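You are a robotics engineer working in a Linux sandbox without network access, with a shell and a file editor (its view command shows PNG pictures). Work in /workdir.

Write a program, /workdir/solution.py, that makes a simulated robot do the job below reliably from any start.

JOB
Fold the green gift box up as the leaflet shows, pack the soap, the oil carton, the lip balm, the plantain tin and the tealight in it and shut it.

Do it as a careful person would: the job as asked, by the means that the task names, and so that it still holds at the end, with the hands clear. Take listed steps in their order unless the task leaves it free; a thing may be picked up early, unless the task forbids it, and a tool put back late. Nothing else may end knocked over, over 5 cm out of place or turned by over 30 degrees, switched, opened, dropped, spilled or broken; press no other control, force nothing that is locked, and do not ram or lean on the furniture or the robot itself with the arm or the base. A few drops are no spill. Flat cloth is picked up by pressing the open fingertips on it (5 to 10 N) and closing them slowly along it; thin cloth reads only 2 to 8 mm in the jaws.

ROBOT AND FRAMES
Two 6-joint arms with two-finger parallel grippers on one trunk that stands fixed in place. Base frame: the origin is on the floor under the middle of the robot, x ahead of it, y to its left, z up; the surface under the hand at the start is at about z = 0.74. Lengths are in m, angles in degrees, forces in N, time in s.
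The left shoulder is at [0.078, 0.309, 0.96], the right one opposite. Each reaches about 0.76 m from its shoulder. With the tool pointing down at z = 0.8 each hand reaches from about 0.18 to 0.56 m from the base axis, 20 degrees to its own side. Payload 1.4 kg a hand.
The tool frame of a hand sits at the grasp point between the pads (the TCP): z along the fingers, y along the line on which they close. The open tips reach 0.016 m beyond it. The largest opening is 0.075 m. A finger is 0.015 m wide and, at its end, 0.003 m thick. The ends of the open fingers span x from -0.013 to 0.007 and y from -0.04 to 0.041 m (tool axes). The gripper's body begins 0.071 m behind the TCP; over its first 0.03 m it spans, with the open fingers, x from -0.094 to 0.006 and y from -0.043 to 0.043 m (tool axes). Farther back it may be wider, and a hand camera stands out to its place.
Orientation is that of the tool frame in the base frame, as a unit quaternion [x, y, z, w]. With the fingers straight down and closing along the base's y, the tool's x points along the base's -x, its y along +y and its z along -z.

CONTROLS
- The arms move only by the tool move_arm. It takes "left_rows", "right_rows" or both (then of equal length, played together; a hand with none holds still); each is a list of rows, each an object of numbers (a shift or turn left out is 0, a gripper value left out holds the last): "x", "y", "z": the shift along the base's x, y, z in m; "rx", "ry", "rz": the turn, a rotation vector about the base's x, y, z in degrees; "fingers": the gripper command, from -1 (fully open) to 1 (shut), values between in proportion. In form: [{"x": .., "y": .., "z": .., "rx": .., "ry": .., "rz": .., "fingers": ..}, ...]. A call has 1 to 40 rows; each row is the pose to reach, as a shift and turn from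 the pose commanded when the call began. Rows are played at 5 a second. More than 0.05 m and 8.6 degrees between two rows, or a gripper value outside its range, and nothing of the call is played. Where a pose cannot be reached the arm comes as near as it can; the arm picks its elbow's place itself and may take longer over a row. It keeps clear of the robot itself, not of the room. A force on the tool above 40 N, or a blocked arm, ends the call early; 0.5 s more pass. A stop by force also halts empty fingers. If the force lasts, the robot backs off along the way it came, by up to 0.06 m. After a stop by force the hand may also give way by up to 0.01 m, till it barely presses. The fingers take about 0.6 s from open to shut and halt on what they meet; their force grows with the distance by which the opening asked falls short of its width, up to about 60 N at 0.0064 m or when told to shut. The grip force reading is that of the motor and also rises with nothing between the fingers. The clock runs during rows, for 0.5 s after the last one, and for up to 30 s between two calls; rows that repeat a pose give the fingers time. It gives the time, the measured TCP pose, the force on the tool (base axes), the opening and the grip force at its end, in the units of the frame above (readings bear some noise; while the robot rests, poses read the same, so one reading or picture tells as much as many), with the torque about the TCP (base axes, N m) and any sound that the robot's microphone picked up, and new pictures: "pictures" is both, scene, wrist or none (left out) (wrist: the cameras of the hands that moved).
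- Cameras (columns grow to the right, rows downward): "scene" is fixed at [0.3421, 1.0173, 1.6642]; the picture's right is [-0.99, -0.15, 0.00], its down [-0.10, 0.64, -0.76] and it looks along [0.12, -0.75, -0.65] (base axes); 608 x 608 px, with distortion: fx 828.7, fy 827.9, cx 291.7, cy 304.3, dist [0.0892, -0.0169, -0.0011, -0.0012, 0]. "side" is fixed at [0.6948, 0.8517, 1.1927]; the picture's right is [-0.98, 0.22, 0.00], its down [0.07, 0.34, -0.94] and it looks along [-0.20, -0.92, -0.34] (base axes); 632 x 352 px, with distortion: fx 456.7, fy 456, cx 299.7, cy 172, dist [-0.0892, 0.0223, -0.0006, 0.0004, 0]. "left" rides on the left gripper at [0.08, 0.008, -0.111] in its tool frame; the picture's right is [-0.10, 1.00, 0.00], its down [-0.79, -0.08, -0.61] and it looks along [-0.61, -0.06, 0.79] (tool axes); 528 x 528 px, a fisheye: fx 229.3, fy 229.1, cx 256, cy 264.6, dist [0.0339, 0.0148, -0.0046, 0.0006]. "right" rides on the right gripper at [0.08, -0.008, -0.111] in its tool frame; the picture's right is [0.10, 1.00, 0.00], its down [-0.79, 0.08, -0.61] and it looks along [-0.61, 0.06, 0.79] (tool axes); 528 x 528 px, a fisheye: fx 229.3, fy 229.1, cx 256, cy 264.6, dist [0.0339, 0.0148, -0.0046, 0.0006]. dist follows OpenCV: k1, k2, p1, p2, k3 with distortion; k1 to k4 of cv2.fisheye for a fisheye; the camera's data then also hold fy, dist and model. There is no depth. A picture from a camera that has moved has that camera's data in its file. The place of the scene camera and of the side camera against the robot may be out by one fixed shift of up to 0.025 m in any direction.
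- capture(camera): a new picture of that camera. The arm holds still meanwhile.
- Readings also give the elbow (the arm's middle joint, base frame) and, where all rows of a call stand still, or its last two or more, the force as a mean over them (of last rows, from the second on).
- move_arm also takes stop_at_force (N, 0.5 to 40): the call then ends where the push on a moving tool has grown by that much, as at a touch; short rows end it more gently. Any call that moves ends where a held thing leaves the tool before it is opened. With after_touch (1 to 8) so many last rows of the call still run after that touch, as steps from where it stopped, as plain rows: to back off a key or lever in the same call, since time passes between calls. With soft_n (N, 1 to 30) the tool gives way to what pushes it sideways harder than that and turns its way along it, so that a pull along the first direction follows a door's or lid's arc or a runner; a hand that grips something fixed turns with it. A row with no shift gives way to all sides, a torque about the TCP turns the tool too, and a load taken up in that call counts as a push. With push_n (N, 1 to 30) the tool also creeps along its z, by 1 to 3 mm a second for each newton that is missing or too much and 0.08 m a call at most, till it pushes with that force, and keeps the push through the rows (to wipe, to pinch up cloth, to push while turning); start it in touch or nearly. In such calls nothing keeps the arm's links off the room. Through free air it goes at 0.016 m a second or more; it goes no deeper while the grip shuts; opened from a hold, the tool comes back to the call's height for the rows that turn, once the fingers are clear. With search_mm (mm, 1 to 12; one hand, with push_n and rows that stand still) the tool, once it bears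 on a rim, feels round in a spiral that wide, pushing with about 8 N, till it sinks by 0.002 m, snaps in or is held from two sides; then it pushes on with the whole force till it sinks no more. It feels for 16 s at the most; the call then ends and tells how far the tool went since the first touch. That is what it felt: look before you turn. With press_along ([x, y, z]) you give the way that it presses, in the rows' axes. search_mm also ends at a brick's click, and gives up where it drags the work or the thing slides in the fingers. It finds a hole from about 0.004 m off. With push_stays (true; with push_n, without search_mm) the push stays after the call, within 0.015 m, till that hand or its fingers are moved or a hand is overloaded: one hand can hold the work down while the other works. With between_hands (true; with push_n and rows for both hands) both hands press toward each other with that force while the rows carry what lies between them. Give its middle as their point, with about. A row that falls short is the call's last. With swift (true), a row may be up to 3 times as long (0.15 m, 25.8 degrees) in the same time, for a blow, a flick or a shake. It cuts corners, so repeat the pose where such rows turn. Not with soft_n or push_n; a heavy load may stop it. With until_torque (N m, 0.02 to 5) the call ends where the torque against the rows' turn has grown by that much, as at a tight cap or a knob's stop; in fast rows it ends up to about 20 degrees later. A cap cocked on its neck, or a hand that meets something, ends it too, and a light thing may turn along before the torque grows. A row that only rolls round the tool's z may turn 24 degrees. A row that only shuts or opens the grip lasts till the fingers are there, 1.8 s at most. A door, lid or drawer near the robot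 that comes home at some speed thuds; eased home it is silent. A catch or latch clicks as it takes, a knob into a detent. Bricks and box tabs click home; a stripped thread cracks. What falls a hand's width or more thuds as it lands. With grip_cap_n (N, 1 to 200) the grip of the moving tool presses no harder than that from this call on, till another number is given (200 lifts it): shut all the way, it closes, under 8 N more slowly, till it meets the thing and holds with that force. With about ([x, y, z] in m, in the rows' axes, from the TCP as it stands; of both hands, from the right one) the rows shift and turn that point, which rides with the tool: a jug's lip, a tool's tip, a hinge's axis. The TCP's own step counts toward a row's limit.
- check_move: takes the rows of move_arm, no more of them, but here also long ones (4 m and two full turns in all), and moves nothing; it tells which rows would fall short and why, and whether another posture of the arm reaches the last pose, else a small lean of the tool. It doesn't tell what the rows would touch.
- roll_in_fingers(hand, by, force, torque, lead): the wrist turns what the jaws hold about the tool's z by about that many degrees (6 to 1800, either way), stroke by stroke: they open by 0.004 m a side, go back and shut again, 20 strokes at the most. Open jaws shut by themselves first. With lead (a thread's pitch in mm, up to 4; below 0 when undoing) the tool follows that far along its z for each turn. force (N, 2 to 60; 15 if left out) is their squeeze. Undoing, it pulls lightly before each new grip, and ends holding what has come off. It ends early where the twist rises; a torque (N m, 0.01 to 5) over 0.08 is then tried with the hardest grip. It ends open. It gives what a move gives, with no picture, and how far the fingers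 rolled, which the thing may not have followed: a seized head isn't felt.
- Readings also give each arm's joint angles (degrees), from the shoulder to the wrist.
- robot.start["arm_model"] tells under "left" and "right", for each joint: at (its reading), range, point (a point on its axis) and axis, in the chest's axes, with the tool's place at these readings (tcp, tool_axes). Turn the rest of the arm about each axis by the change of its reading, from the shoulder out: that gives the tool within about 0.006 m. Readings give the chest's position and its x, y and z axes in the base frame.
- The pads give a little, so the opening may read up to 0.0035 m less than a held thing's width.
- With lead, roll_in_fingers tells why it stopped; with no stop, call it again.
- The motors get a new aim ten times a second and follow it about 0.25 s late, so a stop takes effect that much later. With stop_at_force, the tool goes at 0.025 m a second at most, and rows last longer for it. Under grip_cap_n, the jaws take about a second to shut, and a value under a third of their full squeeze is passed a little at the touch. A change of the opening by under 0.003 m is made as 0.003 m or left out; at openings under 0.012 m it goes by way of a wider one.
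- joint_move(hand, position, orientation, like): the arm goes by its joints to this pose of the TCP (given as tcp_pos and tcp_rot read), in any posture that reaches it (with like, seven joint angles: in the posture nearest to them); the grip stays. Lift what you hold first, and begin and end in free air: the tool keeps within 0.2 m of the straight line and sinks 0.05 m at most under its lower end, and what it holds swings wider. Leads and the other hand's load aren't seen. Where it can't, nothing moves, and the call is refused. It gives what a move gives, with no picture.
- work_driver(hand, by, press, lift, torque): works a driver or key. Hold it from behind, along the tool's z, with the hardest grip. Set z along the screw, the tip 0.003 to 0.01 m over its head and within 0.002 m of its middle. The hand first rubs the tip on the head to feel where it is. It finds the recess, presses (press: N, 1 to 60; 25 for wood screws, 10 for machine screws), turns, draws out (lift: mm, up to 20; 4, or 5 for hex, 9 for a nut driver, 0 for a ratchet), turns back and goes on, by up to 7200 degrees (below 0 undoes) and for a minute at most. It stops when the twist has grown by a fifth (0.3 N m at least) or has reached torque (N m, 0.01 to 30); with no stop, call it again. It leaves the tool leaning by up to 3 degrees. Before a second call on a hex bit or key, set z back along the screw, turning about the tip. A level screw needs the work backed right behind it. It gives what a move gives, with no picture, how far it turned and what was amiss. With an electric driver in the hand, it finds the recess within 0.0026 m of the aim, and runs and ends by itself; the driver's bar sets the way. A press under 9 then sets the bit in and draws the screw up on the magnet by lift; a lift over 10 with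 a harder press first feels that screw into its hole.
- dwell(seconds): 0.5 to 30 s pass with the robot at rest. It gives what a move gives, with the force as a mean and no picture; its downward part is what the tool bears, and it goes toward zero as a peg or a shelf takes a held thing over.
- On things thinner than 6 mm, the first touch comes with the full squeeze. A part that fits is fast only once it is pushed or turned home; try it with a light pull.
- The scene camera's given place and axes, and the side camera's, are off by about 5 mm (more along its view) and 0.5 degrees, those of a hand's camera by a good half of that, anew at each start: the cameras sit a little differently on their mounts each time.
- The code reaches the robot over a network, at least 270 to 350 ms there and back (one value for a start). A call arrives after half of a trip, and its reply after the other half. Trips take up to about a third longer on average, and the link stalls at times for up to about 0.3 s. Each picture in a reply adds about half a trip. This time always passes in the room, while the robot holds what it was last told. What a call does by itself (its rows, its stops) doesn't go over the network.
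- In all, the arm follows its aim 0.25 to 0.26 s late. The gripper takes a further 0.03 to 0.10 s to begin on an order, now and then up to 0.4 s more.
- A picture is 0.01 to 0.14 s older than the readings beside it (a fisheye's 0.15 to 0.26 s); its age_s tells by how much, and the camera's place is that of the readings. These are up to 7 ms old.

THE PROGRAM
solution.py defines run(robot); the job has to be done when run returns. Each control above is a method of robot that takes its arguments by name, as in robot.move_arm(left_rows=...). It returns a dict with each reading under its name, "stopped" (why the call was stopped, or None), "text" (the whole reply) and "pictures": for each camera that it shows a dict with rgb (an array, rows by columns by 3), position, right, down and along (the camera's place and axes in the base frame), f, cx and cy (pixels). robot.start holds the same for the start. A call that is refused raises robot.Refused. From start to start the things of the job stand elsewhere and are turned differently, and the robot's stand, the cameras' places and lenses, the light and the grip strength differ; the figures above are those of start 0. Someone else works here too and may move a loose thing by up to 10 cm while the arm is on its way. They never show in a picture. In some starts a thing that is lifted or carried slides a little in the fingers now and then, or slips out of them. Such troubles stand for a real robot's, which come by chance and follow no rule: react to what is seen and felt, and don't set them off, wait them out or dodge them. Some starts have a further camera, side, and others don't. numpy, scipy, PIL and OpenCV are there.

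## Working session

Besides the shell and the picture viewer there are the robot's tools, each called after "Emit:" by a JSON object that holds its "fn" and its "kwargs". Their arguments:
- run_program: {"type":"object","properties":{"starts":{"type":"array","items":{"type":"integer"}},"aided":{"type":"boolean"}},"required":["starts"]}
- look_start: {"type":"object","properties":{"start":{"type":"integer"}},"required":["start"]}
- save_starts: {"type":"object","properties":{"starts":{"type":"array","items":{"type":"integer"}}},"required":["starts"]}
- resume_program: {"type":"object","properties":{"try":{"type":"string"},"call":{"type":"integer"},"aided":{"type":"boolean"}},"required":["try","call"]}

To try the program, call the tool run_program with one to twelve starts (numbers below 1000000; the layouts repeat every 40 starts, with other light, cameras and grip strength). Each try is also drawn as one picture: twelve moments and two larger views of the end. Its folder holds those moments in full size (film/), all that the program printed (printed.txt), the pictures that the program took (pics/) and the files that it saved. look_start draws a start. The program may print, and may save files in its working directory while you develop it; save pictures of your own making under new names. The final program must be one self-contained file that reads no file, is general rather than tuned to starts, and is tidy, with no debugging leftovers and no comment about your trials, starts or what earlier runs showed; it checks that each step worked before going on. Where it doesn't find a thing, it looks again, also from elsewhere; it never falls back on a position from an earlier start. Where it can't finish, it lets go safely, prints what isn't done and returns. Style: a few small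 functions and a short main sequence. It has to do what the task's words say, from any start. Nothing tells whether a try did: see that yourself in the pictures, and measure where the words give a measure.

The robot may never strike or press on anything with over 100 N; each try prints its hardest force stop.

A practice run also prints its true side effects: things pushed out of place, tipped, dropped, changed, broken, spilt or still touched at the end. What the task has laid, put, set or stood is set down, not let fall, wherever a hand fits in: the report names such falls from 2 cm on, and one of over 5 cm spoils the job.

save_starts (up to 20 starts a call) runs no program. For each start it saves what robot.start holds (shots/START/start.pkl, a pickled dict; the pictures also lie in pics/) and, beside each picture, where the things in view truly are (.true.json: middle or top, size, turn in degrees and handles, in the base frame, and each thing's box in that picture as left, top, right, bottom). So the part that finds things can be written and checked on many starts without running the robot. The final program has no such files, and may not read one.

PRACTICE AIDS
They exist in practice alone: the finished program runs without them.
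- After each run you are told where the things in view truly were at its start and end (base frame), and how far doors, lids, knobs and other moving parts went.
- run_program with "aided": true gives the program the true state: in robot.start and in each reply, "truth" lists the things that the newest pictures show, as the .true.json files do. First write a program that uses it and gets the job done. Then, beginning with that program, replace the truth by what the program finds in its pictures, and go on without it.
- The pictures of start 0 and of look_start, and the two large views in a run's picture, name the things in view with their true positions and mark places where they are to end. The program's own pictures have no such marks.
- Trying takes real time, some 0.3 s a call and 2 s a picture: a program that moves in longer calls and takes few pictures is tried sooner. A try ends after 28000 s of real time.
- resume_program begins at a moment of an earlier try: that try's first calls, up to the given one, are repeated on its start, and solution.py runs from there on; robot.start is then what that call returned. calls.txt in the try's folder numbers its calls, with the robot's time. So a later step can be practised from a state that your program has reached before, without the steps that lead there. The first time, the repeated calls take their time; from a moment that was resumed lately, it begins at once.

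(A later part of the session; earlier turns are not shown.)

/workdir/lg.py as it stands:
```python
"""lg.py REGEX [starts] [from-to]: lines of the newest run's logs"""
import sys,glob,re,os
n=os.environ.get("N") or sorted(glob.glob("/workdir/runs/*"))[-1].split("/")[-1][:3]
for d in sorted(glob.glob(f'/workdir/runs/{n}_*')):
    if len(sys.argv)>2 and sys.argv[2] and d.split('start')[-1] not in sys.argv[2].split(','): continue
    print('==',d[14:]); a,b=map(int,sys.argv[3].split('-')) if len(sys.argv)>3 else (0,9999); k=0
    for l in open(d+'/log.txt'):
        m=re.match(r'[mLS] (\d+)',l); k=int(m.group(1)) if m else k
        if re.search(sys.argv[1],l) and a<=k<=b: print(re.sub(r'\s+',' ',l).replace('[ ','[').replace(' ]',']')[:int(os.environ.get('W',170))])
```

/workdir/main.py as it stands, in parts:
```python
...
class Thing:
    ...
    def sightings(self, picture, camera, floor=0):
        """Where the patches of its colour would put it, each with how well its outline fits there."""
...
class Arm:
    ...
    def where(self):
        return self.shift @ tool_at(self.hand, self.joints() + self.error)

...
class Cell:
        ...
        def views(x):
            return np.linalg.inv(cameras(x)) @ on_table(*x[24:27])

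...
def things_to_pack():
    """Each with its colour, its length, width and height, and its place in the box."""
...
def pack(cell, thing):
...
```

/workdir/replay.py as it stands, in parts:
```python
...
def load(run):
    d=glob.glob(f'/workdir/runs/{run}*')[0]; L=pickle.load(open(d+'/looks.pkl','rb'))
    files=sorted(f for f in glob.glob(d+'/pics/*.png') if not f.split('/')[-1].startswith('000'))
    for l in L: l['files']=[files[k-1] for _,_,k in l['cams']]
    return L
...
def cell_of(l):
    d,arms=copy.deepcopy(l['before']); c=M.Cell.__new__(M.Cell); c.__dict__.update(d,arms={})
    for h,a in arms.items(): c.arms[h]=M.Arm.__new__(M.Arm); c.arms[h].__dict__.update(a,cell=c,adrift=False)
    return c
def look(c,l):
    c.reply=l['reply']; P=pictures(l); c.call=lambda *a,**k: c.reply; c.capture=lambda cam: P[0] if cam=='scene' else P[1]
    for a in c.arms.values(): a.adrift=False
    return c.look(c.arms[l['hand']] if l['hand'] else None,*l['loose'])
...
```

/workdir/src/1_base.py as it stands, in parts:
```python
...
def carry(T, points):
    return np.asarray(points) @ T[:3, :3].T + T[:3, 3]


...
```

```bash
cd /workdir; W=170 python3 lg.py '^[SXBNw]|lower|tuck|see_|press|guide|bring' 34 726-1200| sed 's/BAD top:[0-9\/]*//; s/err \[.*\]//' | grep -v "travel" | tail -120
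```

```text
== 086_start34
m 726 t1592 move<guide r (-1 -125 136) e(2 -2 -2) w0 g40 tilt5 lid=36 
m 727 t1594 move<guide r (-1 -84 151) e(3 -3 -5) w0 g40 tilt6 
m 728 t1596 move<guide r (-3 -46 146) e(5 -3 -1) w0 g40 tilt6 back=69 
m 729 t1598 move<guide r (-3 -8 138) e(6 -1 -3) w0 g40 tilt6 lid=33 back=87 
S 736 t1621 stand_back [400 0 0] box(401 2 1) nw=84 lid=16 nbe=86 flap=60 back=46 ns=89 fw=92 fbe=86 top=92 fs=89 inner=88 front=89 nfe=90 
L 740 take<bring l [87, 0] d[0.7 -2.2 -0.2]   inner:93/88 flap:64/60 nfe:86/90 nbe:82/86 fs:93/89 fbe:82/86 
N soap True (337 383 80) true(338 381 750 81 0) 
L 750 bring<pack l [158, 103] d[0.4 -1.3 -0.7]   inner:93/88 flap:64/60 nfe:86/90 nbe:82/86 fs:93/89 fbe:82/86 
m 751 t1652 move<bring l (40 15 29) e(8 2 5) w44 g17 
m 752 t1653 settle<bring l (45 20 29) e(3 -3 5) w44 g16 
m 753 t1654 settle<bring l (52 16 39) e(-4 1 -5) w44 g16 
m 754 t1656 move<bring l (47 19 5) e(1 -2 0) w44 g16 
m 755 t1658 settle<bring l (47 19 5) e(1 -2 0) w44 g16 
m 756 t1661 move<bring l (48 19 69) e(-0 -2 4) w53 g0 
m 757 t1662 move<bring l (47 19 71) e(1 -2 2) w75 g0 
L 760 bring<pack l [160, 113] d[1.3 -0.9 -0.5]   inner:93/88 nfe:86/90 nbe:82/86 fs:93/89 fbe:82/86 
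N soap True (445 19 0) true(446 21 753 1 0) 
S 761 t1667 pack soap box(400 2 1) nw=84 lid=16 nbe=86 flap=60 back=45 ns=89 fw=92 fbe=86 top=92 fs=89 inner=88 front=89 nfe=90 
L 766 take<bring r [174, 23] d[1.2 -2.5 -0.7]   inner:93/88 nfe:85/90 nbe:82/86 fs:93/89 fbe:82/86 
N oil carton True (386 -378 7) true(383 -374 751 7 0) 
L 776 bring<pack r [147, 164] d[1.6 -2.2 -0.5]   inner:93/88 nfe:85/90 nw:88/84 fs:94/89 
m 777 t1700 move<bring r (34 -27 34) e(8 -4 0) w22 g16 
m 778 t1702 settle<bring r (42 -31 31) e(0 -0 3) w22 g16 
m 779 t1703 settle<bring r (42 -31 32) e(-0 0 2) w22 g16 
m 780 t1705 move<bring r (40 -33 5) e(2 2 0) w22 g16 
m 781 t1706 settle<bring r (39 -31 5) e(3 -0 -0) w22 g16 
m 782 t1709 move<bring r (42 -29 69) e(0 -2 4) w32 g0 
m 783 t1711 move<bring r (41 -30 72) e(1 -1 1) w74 g0 
L 786 bring<pack r [146, 154] d[1.5 -2.1 -0.5]   inner:93/88 nfe:85/90 nw:89/84 fs:93/89 
N oil carton True (437 -32 0) true(436 -29 754 0 0) 
S 787 t1716 pack oil carton box(400 2 1) nw=84 lid=16 nbe=86 flap=60 back=45 ns=89 fw=92 fbe=86 top=92 fs=89 inner=88 front=89 nfe=90 
L 791 take<bring r [168, 9] d[1.4 -2.4 -0.6]   inner:93/88 nfe:85/90 nw:89/84 fs:94/89 
N lip balm True (293 -361 -92) true(293 -359 751 88 0) 
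L 801 bring<pack r [157, 201] d[1.6 -1.8 -0.5]  BAD front:93/89 top:76/92 inner:93/88 nfe:83/90 fs:94/89 
m 802 t1750 move<bring r (-51 -33 33) e(5 2 1) w22 g14 
m 803 t1751 settle<bring r (-43 -31 33) e(-3 0 0) w22 g15 
m 804 t1753 settle<bring r (-45 -30 34) e(-1 -1 -0) w22 g15 
m 805 t1755 move<bring r (-49 -31 14) e(3 0 -9) w22 g15 
m 806 t1756 settle<bring r (-48 -32 13) e(2 1 -8) w22 g16 
m 807 t1759 move<bring r (-45 -33 71) e(-1 2 2) w32 g0 
m 808 t1760 move<bring r (-46 -34 72) e(0 3 1) w75 g0 
L 811 bring<pack r [145, 187] d[0.9 -1.8 -0.4]   inner:93/88 nfe:82/90 fs:95/89 
N lip balm True (361 -31 3) true(356 -29 765 1 17) 
S 812 t1766 pack lip balm box(401 2 1) nw=84 lid=16 nbe=86 flap=60 back=45 ns=89 fw=92 fbe=86 top=92 fs=89 inner=88 front=89 nfe=90 
L 817 take<bring l [140, 125] d[0.2 -1.9 -0.5]   inner:93/88 nfe:81/90 fs:94/89 
N plantain tin True (372 282 -89) true(372 285 749 65 0) 
L 827 bring<pack l [197, 134] d[0.3 -1.1 -0.2]   inner:93/88 nfe:82/90 fs:94/89 fw:96/92 
m 828 t1797 move<bring l (-68 18 32) e(5 -0 2) w39 g14 
m 829 t1798 settle<bring l (-61 18 32) e(-2 -1 2) w39 g14 
m 830 t1800 settle<bring l (-65 18 31) e(2 -1 2) w39 g14 
m 831 t1802 move<bring l (-65 18 5) e(2 -1 -1) w39 g14 
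m 832 t1803 settle<bring l (-63 20 5) e(0 -3 -0) w39 g14 
m 833 t1806 move<bring l (-60 18 71) e(-3 -1 2) w49 g0 
m 834 t1807 move<bring l (-62 20 72) e(-1 -3 1) w75 g0 
L 837 bring<pack l [188, 159] d[0.1 -0.9 -0.4]   inner:93/88 nfe:82/90 fs:93/89 fw:96/92 
N plantain tin True (337 20 -71) true(336 21 752 56 0) 
S 838 t1812 pack plantain tin box(401 2 1) nw=84 lid=16 nbe=86 flap=60 back=45 ns=89 fw=92 fbe=86 top=92 fs=89 inner=88 front=89 nfe=90 
L 842 take<bring l [145, 99] d[0.4 -1.5 -0.4]   inner:93/88 nfe:82/90 fs:94/89 
N tealight True (433 293 -77) true(435 294 748 0 0) 
L 852 bring<pack l [159, 125] d[0.5 -0.9 -0.3]   inner:93/88 nfe:82/90 fs:94/89 fw:96/92 
m 853 t1840 move<bring l (-18 17 33) e(3 -0 1) w37 g15 
m 854 t1842 settle<bring l (-15 19 31) e(0 -2 3) w37 g15 
m 855 t1843 settle<bring l (-16 16 34) e(1 1 -0) w37 g16 
m 856 t1845 move<bring l (-18 16 4) e(3 1 1) w37 g16 
m 857 t1846 settle<bring l (-17 19 3) e(2 -2 2) w37 g15 
m 858 t1849 move<bring l (-15 19 70) e(-0 -2 3) w47 g0 
m 859 t1851 move<bring l (-16 20 73) e(1 -3 0) w75 g0 
L 862 bring<pack l [153, 153] d[0.3 -0.8 -0.2]   inner:93/88 nfe:82/90 fs:94/89 
N tealight True (386 20 -94) true(386 22 751 -7 0) 
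S 863 t1856 pack tealight box(401 2 1) nw=84 lid=16 nbe=86 flap=60 back=45 ns=89 fw=92 fbe=86 top=92 fs=89 inner=88 front=89 nfe=90 
m 874 t1881 move<guide r (-5 -148 55) e(5 1 1) w63 g0 
m 875 t1882 move<guide r (-4 -128 64) e(6 -0 2) w66 g0 back=58 
m 876 t1884 move<guide r (-2 -106 72) e(7 -2 1) w66 g0 lid=19 nbe=88 back=70 fbe=88 
m 877 t1886 move<guide r (-3 -83 78) e(8 -4 -2) w66 g0 lid=22 back=80 
m 878 t1887 move<guide r (-4 -61 72) e(10 -5 -2) w69 g0 lid=25 back=90 
m 879 t1889 move<guide r (-3 -52 69) e(3 -4 -3) w66 g0 lid=34 
m 880 t1890 move<guide r (-2 -46 63) e(4 -6 -2) w66 g1 lid=42 
m 881 t1891 move<lower_lid r (-2 -46 61) e(2 -3 -0) w66 g1 
m 882 t1895 move<lower_lid l (1 107 120) e(-1 4 -1) w0 g44 
m 883 t1896 move<guide r (-2 -45 55) e(2 -1 2) w63 g1 nw=87 lid=53 
m 884 t1898 move<guide r (-2 -44 51) e(3 -1 4) w63 g1 lid=62 
L 887 lower_lid<tuck_lid l [146, 154] d[0.2 -0.8 0.2]   inner:93/87 lid:66/62 flap:50/60 nfe:85/90 fs:94/90 
m 888 t1903 move<tuck_flap l (-3 77 103) e(3 -1 2) w0 g44 
m 889 t1904 settle<tuck_flap l (0 76 103) e(-0 0 2) w0 g44 
m 890 t1905 move<tuck_flap r (-2 -44 49) e(2 0 4) w63 g0 lid=67 
m 891 t1907 move<guide l (-1 72 91) e(1 -1 3) w0 g44 
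m 892 t1908 move<tuck_flap r (-2 -44 50) e(2 0 3) w63 g0 
m 893 t1909 move<guide l (-3 66 85) e(4 2 4) w0 g44 
m 894 t1910 move<tuck_flap r (-4 -42 51) e(3 -2 1) w63 g0 
m 895 t1911 move<guide l (-3 58 82) e(6 6 1) w0 g44 flap=86 
m 896 t1912 move<tuck_flap r (-4 -41 52) e(4 -3 1) w63 g0 
m 897 t1913 move<guide l (-3 54 82) e(7 8 -2) w0 g44 flap=95 
m 898 t1914 move<tuck_flap r (-5 -41 52) e(4 -3 1) w63 g0 
m 899 t1916 move<guide l (-3 50 81) e(9 10 -4) w0 g44 flap=107 
m 900 t1917 move<tuck_flap r (-5 -40 52) e(4 -3 1) w63 g0 
m 901 t1918 move<guide l (-4 46 80) e(11 13 -6) w0 g43 flap=117 
m 902 t1919 move<tuck_flap r (-5 -40 52) e(4 -3 1) w63 g1 
m 903 t1920 move<guide l (-3 46 75) e(12 14 -6) w0 g44 
m 904 t1922 move<tuck_flap r (-5 -40 52) e(5 -4 -1) w60 g0 box(400 4 1) lid=69 flap=122 
m 905 t1923 move<guide l (-2 46 67) e(12 17 -7) w0 g43 
m 906 t1924 move<tuck_flap r (-5 -37 50) e(5 -6 -1) w60 g1 flap=128 
m 907 t1926 move<guide l (-1 47 59) e(12 21 -8) w0 g44 lid=71 flap=125 
m 908 t1927 move<tuck_flap r (-6 -34 48) e(5 -8 -1) w60 g0 box(400 6 1) 
m 909 t1928 move<guide l (-2 52 50) e(12 22 -8) w0 g44 lid=76 flap=122 
m 910 t1929 move<tuck_flap r (-6 -35 45) e(5 -7 1) w58 g2 box(400 8 1) lid=78 
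m 911 t1931 move<tuck_flap l (-3 54 46) e(3 0 5) w0 g44 flap=119 
m 912 t1932 move<tuck_flap r (-5 -39 42) e(5 -3 4) w58 g1 lid=86 flap=113 back=87 
m 913 t1934 move<tuck_flap l (0 84 65) e(-0 -2 3) w0 g44 lid=94 flap=86 
m 914 t1935 move<guide r (-5 -39 35) e(4 -3 9) w58 g1 
m 915 t1936 move<guide r (-5 -40 36) e(7 -4 11) w58 g1 
m 916 t1937 move<guide r (-5 -41 37) e(8 -4 12) w58 g1 
m 917 t1938 move<guide r (-3 -44 38) e(8 -1 14) w57 g1 
m 919 t1953 move<tuck_lid r (-2 -40 110) e(1 4 5) w75 g0 
L 924 see_lid<tuck_lid l [163, 166] d[0.4 -0.9 0.1]   inner:93/87 back:92/88 lid:88/95 flap:34/85 ns:93/90 nfe:86/90 fs:94/90 
S 926 t1967 tuck_lid [400 0 0] box(400 7 1) nw=88 lid=95 nbe=89 flap=85 back=88 ns=90 fw=91 fbe=89 top=92 fs=90 inner=87 front=89 nfe=90 
wall 556 
```

```bash
cd /workdir; sed -n 95,249p src/2_vision.py; ls runs/086_start34/pics | sed -n '1,3p;40,62p' | tr '\n' ' '
```

```text
        slope = np.float32(normals) @ rays.T + np.float32(1e-9)
        t = np.float32(BOUNDS[k][:, 3] + normals @ poses[k, :3, 3])[:, None] / slope
        entry = np.where(slope < 0, t, 0)
        near = entry.max(0)
        hit = (near > 0) & (near < depth) & (near < np.where(slope > 0, t, np.inf).min(0))
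        depth, green = np.where(hit, near, depth), np.where(hit, entry[:2].max(0) == near, green)
    return depth, green


def green_edges(picture, poses, panels):
    """The edge points at which the picture should turn from green to card edge or table."""
    pick = np.isin(EDGE_PANEL, panels)
    owner, points = EDGE_PANEL[pick], EDGE[pick]
    up, out = poses[owner, :3, 2], np.einsum("nij,nj->ni", poses[owner, :3, :3], EDGE_NORMAL[pick])
    points = points + np.outer((place(poses, owner, points) * up).sum(1) < 0, [0, 0, CARD])
    X = place(poses, owner, points)
    pixels = picture.project(X)
    normal = (picture.project(X + 0.1 * np.cross(up, out)) - pixels)[:, ::-1] * [1, -1]
    normal *= np.sign(((picture.project(X + 0.1 * out) - pixels) * normal).sum(1))[:, None]
    normal /= np.linalg.norm(normal, axis=1)[:, None] + 1e-12
    distance = np.linalg.norm(X, axis=1)
    ok = (pixels > 5).all(1) & (pixels < np.array(picture.value.shape[::-1]) - 5).all(1)
    ok &= X[:, 2] > 0.42 * distance
    for offset, expected in ((-2.5, True), (1, False), (3, False)):
        depth, green = render(poses, range(len(PANELS)), np.float32(picture.rays(pixels + offset * normal)))
        ok &= (green == expected) & (depth > 0.9 * distance)
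    return points[ok], owner[ok], pixels[ok], normal[ok]


def nearest_edges(picture, pixels, normal, reach):
    """Where the green ends along each normal, if it does within reach."""
    s = np.arange(-reach - 2.5, reach + 2.6, 0.5)
    path = pixels[:, None] + s[:, None] * normal[:, None]
    G, card = sample(picture.green, path), sample(picture.card, path)
    ends = (G[:, 4:-6] > 0.02) & (G[:, 5:-5] <= 0.02) & (card[:, :-10] > 0.5) & (card[:, 10:] < -0.5)
    i, k = np.arange(len(pixels)), np.where(ends, abs(s[4:-6]), np.inf).argmin(1)
    inside, outside = G[i, k + 4], G[i, k + 5]
    return ends[i, k], pixels + (s[k + 4] + 0.5 * (inside - 0.02) / (inside - outside + 1e-9))[:, None] * normal


def fit_edges(pictures, model, prior, cov, start, free, panels, reaches):
    """Fits the free parameters to the green edges. The model gives the panels' poses in each camera's frame.

    Each of reaches is one round: how many pixels off the edges may be in each picture.
    Returns the parameters, their covariance and, for each picture, how many edge points it bears out.
    """
    x, weight = start, np.linalg.inv(cov)
    for round_ in reaches:
        found = []
        for picture, poses, reach in zip(pictures, model(x), round_):
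            points, owner, pixels, normal = green_edges(picture, poses, panels)
            ok, ends = nearest_edges(picture, pixels, normal, reach)
            found.append((picture, points[ok], owner[ok], ends[ok], normal[ok]))

        def misses(x):
            return [((picture.project(place(poses, owner, points)) - ends) * normal).sum(1)
                    for poses, (picture, points, owner, ends, normal) in zip(model(x), found)]

        miss, J = slopes(lambda x: np.concatenate(misses(x)), x, np.isin(range(len(x)), free))
        spread = np.concatenate([np.full(len(entry[1]), reach / 4) for entry, reach in zip(found, round_)])
        step, info = robust_step(miss, J, x - prior, weight, spread)
        x = x + step
    return x, np.linalg.inv(info), [int((abs(miss) < 1).sum()) for miss in misses(x)]


def best_angles(pictures, views, angles, choices):
    """Of the choices for some panels' angles, the one whose look the pictures match best."""
    moving = with_children(choices[0])
    still = [k for k in INDEX.values() if k not in moving]
    options = np.array([panel_poses({**angles, **choice}) for choice in choices])
    pick = np.isin(EDGE_PANEL, moving)
    swept = np.concatenate([place(poses, EDGE_PANEL[pick], EDGE[pick]) for poses in options[::3]])
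    scores = np.zeros(len(choices))
    for picture, view in zip(pictures, views):
        seen = picture.project(carry(view, swept)).clip(-500, 1100)
        region = cv2.fillConvexPoly(np.zeros(picture.value.shape, np.uint8), cv2.convexHull(np.int32(seen)), 1)
        pixels = picture.pixels(2)
        pixels = pixels[(region * picture.card)[pixels[:, 1], pixels[:, 0]] != 0]
        rays, card = np.float32(picture.rays(pixels)), picture.card[pixels[:, 1], pixels[:, 0]]
        behind = render(view @ options[0], still, rays)
        scores += [card @ render(view @ poses, moving, rays, behind)[1] for poses in options]
    return choices[scores.argmax()]


def best_place(picture, camera, angles, panels, guess):
    """The box's x, y and yaw, not far from a guess, at which its panels cover the most green."""
    def cover(options):
        seen = picture.project(np.array([carry(view @ on_table(*option), points) for option in options]))
        return sample(card, seen).mean(1)

    grid = np.mgrid[-144:150:16, -270:175:16].reshape(2, -1).T
    owner, k = np.nonzero([(grid @ planes[2:, :2].T < planes[2:, 3]).all(1) & (k in panels)
                           for k, planes in enumerate(BOUNDS)])
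    points = place(panel_poses(angles), owner, np.c_[grid[k], np.full(len(k), CARD / 2)])
    view, best, card = np.linalg.inv(camera), guess, cv2.GaussianBlur(picture.card, (0, 0), 2)
    for reach in ([135, 135, 32], [50, 50, 12], [20, 20, 5], [8, 8, 2]):
        options = best + np.mgrid[-1:1:7j, -1:1:7j, -1:1:7j].reshape(3, -1).T * reach
        best = options[cover(options).argmax()]
    return best


# Colours as log(red / green) and log(green / blue), less those of the table's wood.
COLOURS = {"wood": (0, 0), "grey": (-0.2, -0.3), "green": (-0.65, -0.1), "yellow": (-0.03, 0.4),
           "purple": (0.11, -0.8), "pink": (0.24, -0.48), "blue": (-0.5, -0.65)}


def patches(picture, colour):
    """The convex outlines of the patches of a colour."""
    hue = -np.diff(np.log(picture.rgb + 8), axis=2)
    hue -= np.median(hue[(hue[..., 0] > 0.15) & (hue[..., 1] > 0.2) & (picture.value > 70)], axis=0)
    nearest = np.argmin([((hue - centre) ** 2).sum(2) for centre in COLOURS.values()], axis=0)
    mask = np.uint8((nearest == list(COLOURS).index(colour)) & (picture.value > 35))
    for clean in (cv2.MORPH_OPEN, cv2.MORPH_DILATE):
        mask = cv2.morphologyEx(mask, clean, np.ones((3, 3), np.uint8))
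    outlines = cv2.findContours(mask, cv2.RETR_EXTERNAL, cv2.CHAIN_APPROX_SIMPLE)[0]
    return [cv2.convexHull(np.float32(outline)) for outline in outlines if cv2.contourArea(outline) > 70]


class Thing:
    """Something to pack: a carton, or a round thing if it is as long as wide. Its yaw is that of its length."""

    def __init__(self, name, colour, size, slot):
        self.name, self.colour, self.slot = name, colour, slot
        self.length, self.width, self.height = size
        self.round, self.spot = self.length == self.width, None
        shape = np.array([(cos(a), sin(a)) for a in range(0, 360, 15)])
        self.outline = (shape if self.round else np.clip(shape * 2 ** 0.5, -1, 1)) * size[:2] / 2

    def rim(self, spot=None, height=None):
        level = np.full(len(self.outline), self.height if height is None else height)
        return carry(on_table(*(self.spot if spot is None else spot)), np.c_[self.outline, level])

    def sightings(self, picture, camera, floor=0):
        """Where the patches of its colour would put it, each with how well its outline fits there."""
        def fit(x):
            levels = [self.height] if self.round else [0, self.height]
            solid = np.concatenate([self.rim(x[:3], floor + level) for level in levels])
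            hull = cv2.convexHull(np.float32(picture.project(carry(view, solid))))
            hull = np.float32(hull + (hull - hull.mean(0)) * x[3] / 100)
            shared = cv2.intersectConvexConvex(hull, patch)[0]
            return shared / (cv2.contourArea(hull) + cv2.contourArea(patch) - shared) - (x[3] / 50) ** 2

        view, found = np.linalg.inv(camera), []
        for patch in patches(picture, self.colour):
            ray = camera[:3, :3] @ picture.rays(np.array(cv2.minAreaRect(patch)[0]))
            level = TABLE + floor + self.height * (1 if self.round else 0.5)
            x, y, _ = camera[:3, 3] + ray * (level - camera[2, 3]) / ray[2]
            if ray[2] < -0.4 and 150 < x < 750 and abs(y) < 750:
                best = max((np.array([x, y, yaw, 0]) for yaw in range(-90, 90, 10)), key=fit)
                for step in (4, 4, 2, 2, 2, 1, 1, 1, 0.5, 0.5):
                    best = max(best + step * np.r_[np.zeros((1, 4)), np.eye(4), -np.eye(4)], key=fit)
                found.append((fit(best), best[:3]))
        return found


677_scene.json 677_scene.png 678_right.json 755_left.png 760_scene.json 760_scene.png 761_left.json 761_left.png 765_scene.json 765_scene.png 766_right.json 766_right.png 771_scene.json 771_scene.png 772_right.json 772_right.png 779_scene.json 779_scene.png 780_left.json 780_left.png 798_scene.json 798_scene.png 802_scene.json 802_scene.png 803_left.json 803_left.png 
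```

```bash
cd /workdir; ls runs/086_start34/pics/*.png | tail -42 | xargs -n1 basename | tr '\n' ' '; cat replay.py | head -40
```

```text
766_right.png 771_scene.png 772_right.png 779_scene.png 780_left.png 798_scene.png 802_scene.png 803_left.png 812_scene.png 813_left.png 822_scene.png 823_left.png 828_scene.png 829_right.png 838_scene.png 839_right.png 848_scene.png 849_right.png 853_scene.png 854_right.png 863_scene.png 864_right.png 873_scene.png 874_right.png 879_scene.png 880_left.png 889_scene.png 890_left.png 899_scene.png 900_left.png 904_scene.png 905_left.png 914_scene.png 915_left.png 924_scene.png 925_left.png 930_scene.png 931_left.png 949_scene.png 950_left.png 986_scene.png 987_left.png """offline replay of the looks of a run"""
import sys,glob,pickle,copy,cv2,numpy as np
sys.path.insert(0,'/workdir')
import main as M
np.set_printoptions(precision=1,suppress=True,linewidth=220)
def load(run):
    d=glob.glob(f'/workdir/runs/{run}*')[0]; L=pickle.load(open(d+'/looks.pkl','rb'))
    files=sorted(f for f in glob.glob(d+'/pics/*.png') if not f.split('/')[-1].startswith('000'))
    for l in L: l['files']=[files[k-1] for _,_,k in l['cams']]
    return L
def pictures(l): return [M.Picture({**c,'rgb':cv2.imread(f)[...,::-1]}) for (c,_,_),f in zip(l['cams'],l['files'])]
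def cell_of(l):
    d,arms=copy.deepcopy(l['before']); c=M.Cell.__new__(M.Cell); c.__dict__.update(d,arms={})
    for h,a in arms.items(): c.arms[h]=M.Arm.__new__(M.Arm); c.arms[h].__dict__.update(a,cell=c,adrift=False)
    return c
def look(c,l):
    c.reply=l['reply']; P=pictures(l); c.call=lambda *a,**k: c.reply; c.capture=lambda cam: P[0] if cam=='scene' else P[1]
    for a in c.arms.values(): a.adrift=False
    return c.look(c.arms[l['hand']] if l['hand'] else None,*l['loose'])
def draw(views,c,path,scale=1.5):
    ims=[]
    for p,cam in views:
        im=cv2.resize(np.uint8(p.rgb[...,::-1]),None,fx=scale,fy=scale)
        poses=np.linalg.inv(cam)@c.box()@M.panel_poses(c.angles)
        pts,own,px,n=M.green_edges(p,poses,list(M.INDEX.values()))
        for q in px: cv2.circle(im,tuple(np.int32(np.round((q+.5)*scale-.5))),1,(0,0,255),-1)
        ims.append(im)
    h=max(i.shape[0] for i in ims); cv2.imwrite(path,np.hstack([np.pad(i,((0,h-i.shape[0]),(0,0),(0,0))) for i in ims]))
def bad(c,l): return ' '.join('%s:%.0f/%.0f'%(k,v,l['ang'][k]) for k,v in c.angles.items() if k in l['ang'] and abs(v-l['ang'][k])>3.5)
```

```bash
cd /workdir; python3 -c "
import cv2,numpy as np
d='runs/086_start34/pics/'
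ims=[cv2.resize(cv2.imread(d+f),(420,420)) for f in ('813_left.png','839_right.png','864_right.png','890_left.png','915_left.png','987_left.png')]
cv2.imwrite('v/pack.png',np.vstack([np.hstack(ims[:3]),np.hstack(ims[3:])]))"
```

```text
(no output)
```

View /workdir/v/pack.png

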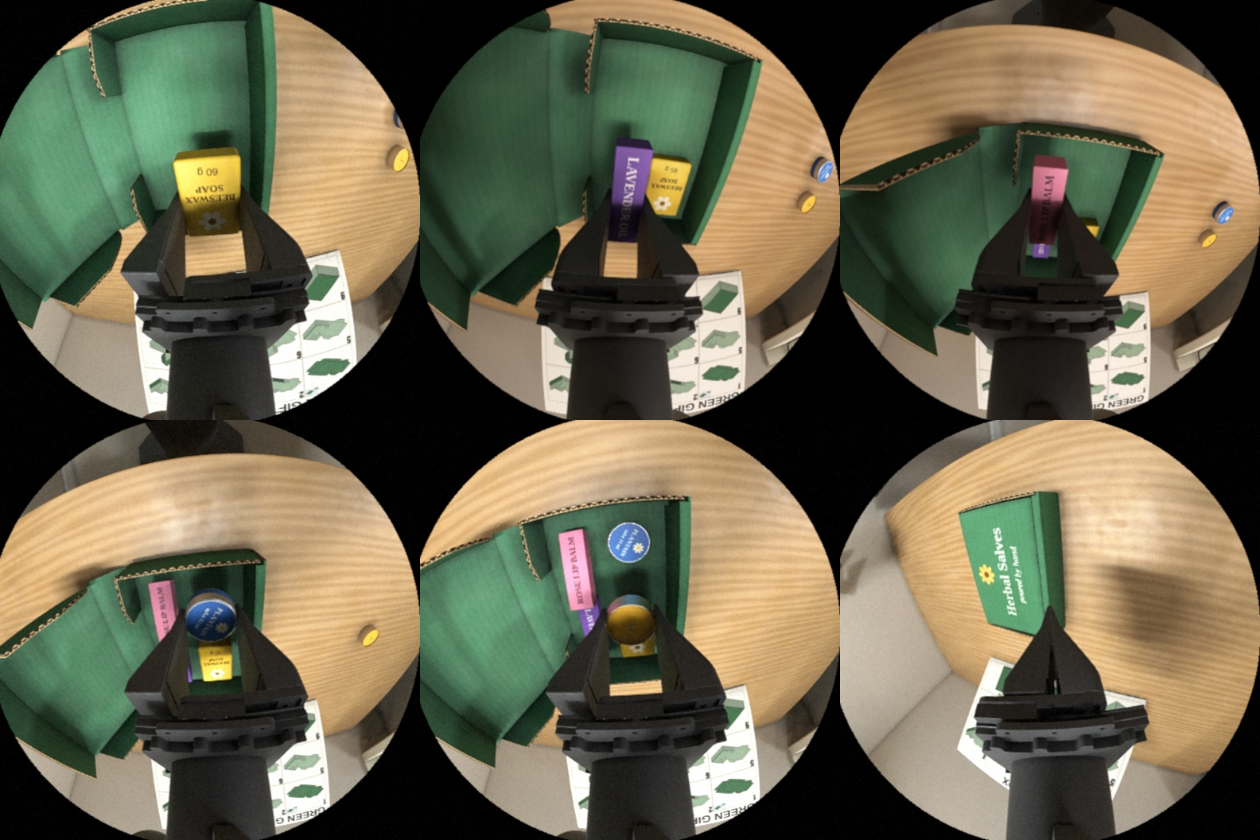

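```bash
cd /workdir; cat > /tmp/q7.py <<'E'
import sys; sys.path.insert(0,'/workdir')
from replay import *
L=load('086'); T=M.things_to_pack()
for n,t in zip((750,776,801,827,852),T):
    l=[l for l in L if l['n']==n][0]; c=cell_of(l); views=look(c,l); arm=c.arms[l['hand']]
    mid=M.carry(arm.where(),[0,0,8]); fl=mid[2]-M.TABLE-11
    print(t.name,mid,[(round(f,2),s[:2]-mid[:2],round(s[2])) for f,s in t.sightings(*views[1],fl)])
E
python3 /tmp/q7.py; grep -n "^TIP\|^TABLE" src/1_base.py
```

```text
soap [443.   13.  811.3] [(np.float64(0.14), array([-29.8, 202.6]), 80), (np.float64(0.95), array([-1.3, -0.4]), -1)]
oil carton [431.3 -27.9 814.8] [(np.float64(0.65), array([-7.2, -0.7]), 0)]
lip balm [344.5 -37.3 814.1] [(np.float64(0.9), array([3.1, 0.1]), 2)]
plantain tin [331.5  17.7 815.1] [(np.float64(0.9), array([-1. , -0.7]), -69), (np.float64(0.12), array([-10.3,   2.2]), -80)]
tealight [382.1  15.  814.1] [(np.float64(0.75), array([ 5.7, -0.2]), -64)]
18:TABLE = 740.0
99:TIP = np.array([-2, 0, 16.0])
```

```bash
cd /workdir; grep -l "box has moved" runs/*/log.txt | tr '\n' ' '; echo; ls runs/086_start34; ls runs | sed 's/.*start//' | sort -n | uniq -c | tr '\n' ' '; grep -h "^N" runs/07[0-4]*/log.txt | head -30
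```

```text
runs/074_start34/log.txt runs/083_start34/log.txt 
calls.txt
cell.pkl
film
film.png
log.txt
looks.pkl
pics
printed.txt
solution.py
     20 3       1 5       3 15       1 17       2 23      18 24       2 25       5 28       2 30      45 34       2 36       1 37       1 43       7 64       3 76       3 104 N soap True (504 328 58) true(502 336 750 58 0)
N oil carton True (506 -429 12) true(504 -427 751 11 0)
N lip balm True (556 -341 -11) true(555 -339 751 -13 0)
N plantain tin True (453 234 -89) true(450 240 749 -84 0)
N tealight True (607 260 -74) true(606 264 748 24 0)
N soap True (380 469 -9) true(384 466 750 -9 0)
N oil carton True (388 -361 -5) true(389 -366 751 -4 0)
N lip balm True (448 -225 -6) true(452 -229 751 -6 0)
N plantain tin True (373 358 -94) true(377 353 749 85 0)
N tealight True (496 345 -66) true(504 345 748 13 0)
N soap True (502 327 64) true(502 336 750 58 0)
N oil carton True (506 -428 12) true(504 -427 751 11 0)
N lip balm True (556 -341 -11) true(555 -339 751 -13 0)
N plantain tin True (448 234 -89) true(450 240 749 -84 0)
N tealight True (607 260 -74) true(606 264 748 24 0)
N plantain tin True (450 235 -66) true(450 240 749 -84 0)
N plantain tin True (433 248 -60) true(433 251 749 -83 0)
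N soap True (336 351 -3) true(326 350 750 -5 0)
N oil carton True (315 -406 30) true(308 -407 751 29 0)
N lip balm True (303 -322 -41) true(296 -325 751 -41 0)
N plantain tin True (252 257 -81) true(243 257 749 -45 0)
N tealight True (406 268 -87) true(402 271 748 9 0)
N lip balm True (300 -324 -42) true(296 -325 751 -41 0)
N lip balm True (288 -329 0) true(285 -330 751 0 0)
N soap True (339 364 -78) true(339 358 750 -78 0)
N oil carton True (374 -426 14) true(376 -430 751 14 0)
N lip balm True (389 -356 -19) true(392 -360 751 -19 0)
N plantain tin True (312 290 -87) true(314 284 749 0 0)
N tealight True (442 274 -66) true(443 277 748 -31 0)
N soap True (331 384 80) true(338 381 750 81 0)
```

```bash
cd /workdir; grep -B6 -A2 "box has moved" runs/074_start34/log.txt | cut -c1-200; sed -n 1,60p src/1_base.py; cat build.py
```

```text
P 25 (-1, [0, -1, 0], (0, -55))
m 412 t905 move<travel r (-16 -61 70) e(16 6 10) w0 g39  
L 415 approach<pin r [170, 87] d[ 1.6  0.1 -0.8] err [ 0.2 -1.1  1.7  0.2  1.6  0.7] BAD front:26/86 top:91/82 inner:-0/49 nfe:80/89 fs:93/89  
m 416 t912 move<pin r (-6 -53 3) e(6 -2 -1) w0 g40  box(382 8 1) 
m 417 t915 move<travel l (-8 108 73) e(8 -2 4) w75 g0  top=80 
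L 420 approach<lock_front l [40, 121] d[  2.2 -34.1  -0.7] err [-0.3  0.1 -0.1 -0.3 -0.7  0.2] BAD front:28/85 top:91/80 inner:-1/48 nfe:80/89  front=85 inner=48 
B 420   File "/workdir/main.py", line 885, in approach|    raise Blocked("the box has moved")|main.Blocked: the box has moved|
m 421 t920 move<back_off l (-6 131 73) e(4 3 4) w75 g0  
m 422 t922 move<rise l (-0 130 138) e(-2 4 -0) w75 g0  
"""Folds the green gift box, packs five things in it and shuts it.

Lengths are in mm, angles in degrees, forces in N. The box's frame has its origin under the middle
of its floor, u along the front wall and v toward it. A panel's angle is 0 where it lies flat.
"""
import math
import re
from collections import namedtuple
from contextlib import suppress
from functools import lru_cache, partial
from itertools import product

import cv2
import numpy as np
from scipy.ndimage import map_coordinates
from scipy.spatial.transform import Rotation

TABLE = 740.0


class Failed(Exception):
    """A step could not be done."""


class Blocked(Failed):
    """A move ended early."""


# ---------------------------------------------------------------- geometry

def sin(a):
    return math.sin(math.radians(a))


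def cos(a):
    return math.cos(math.radians(a))


def atan(y, x):
    return math.degrees(math.atan2(y, x))


def rx(a):
    c, s = cos(a), sin(a)
    return np.array([[1, 0, 0], [0, c, -s], [0, s, c]])


def ry(a):
    c, s = cos(a), sin(a)
    return np.array([[c, 0, s], [0, 1, 0], [-s, 0, c]])


def rz(a):
    c, s = cos(a), sin(a)
    return np.array([[c, -s, 0], [s, c, 0], [0, 0, 1]])


def pose(position, turn=np.eye(3)):
    T = np.eye(4)
    T[:3, :3], T[:3, 3] = turn, position
import glob
open('/workdir/main.py','w').write(''.join(open(f).read() for f in sorted(glob.glob('/workdir/src/*.py'))))
```

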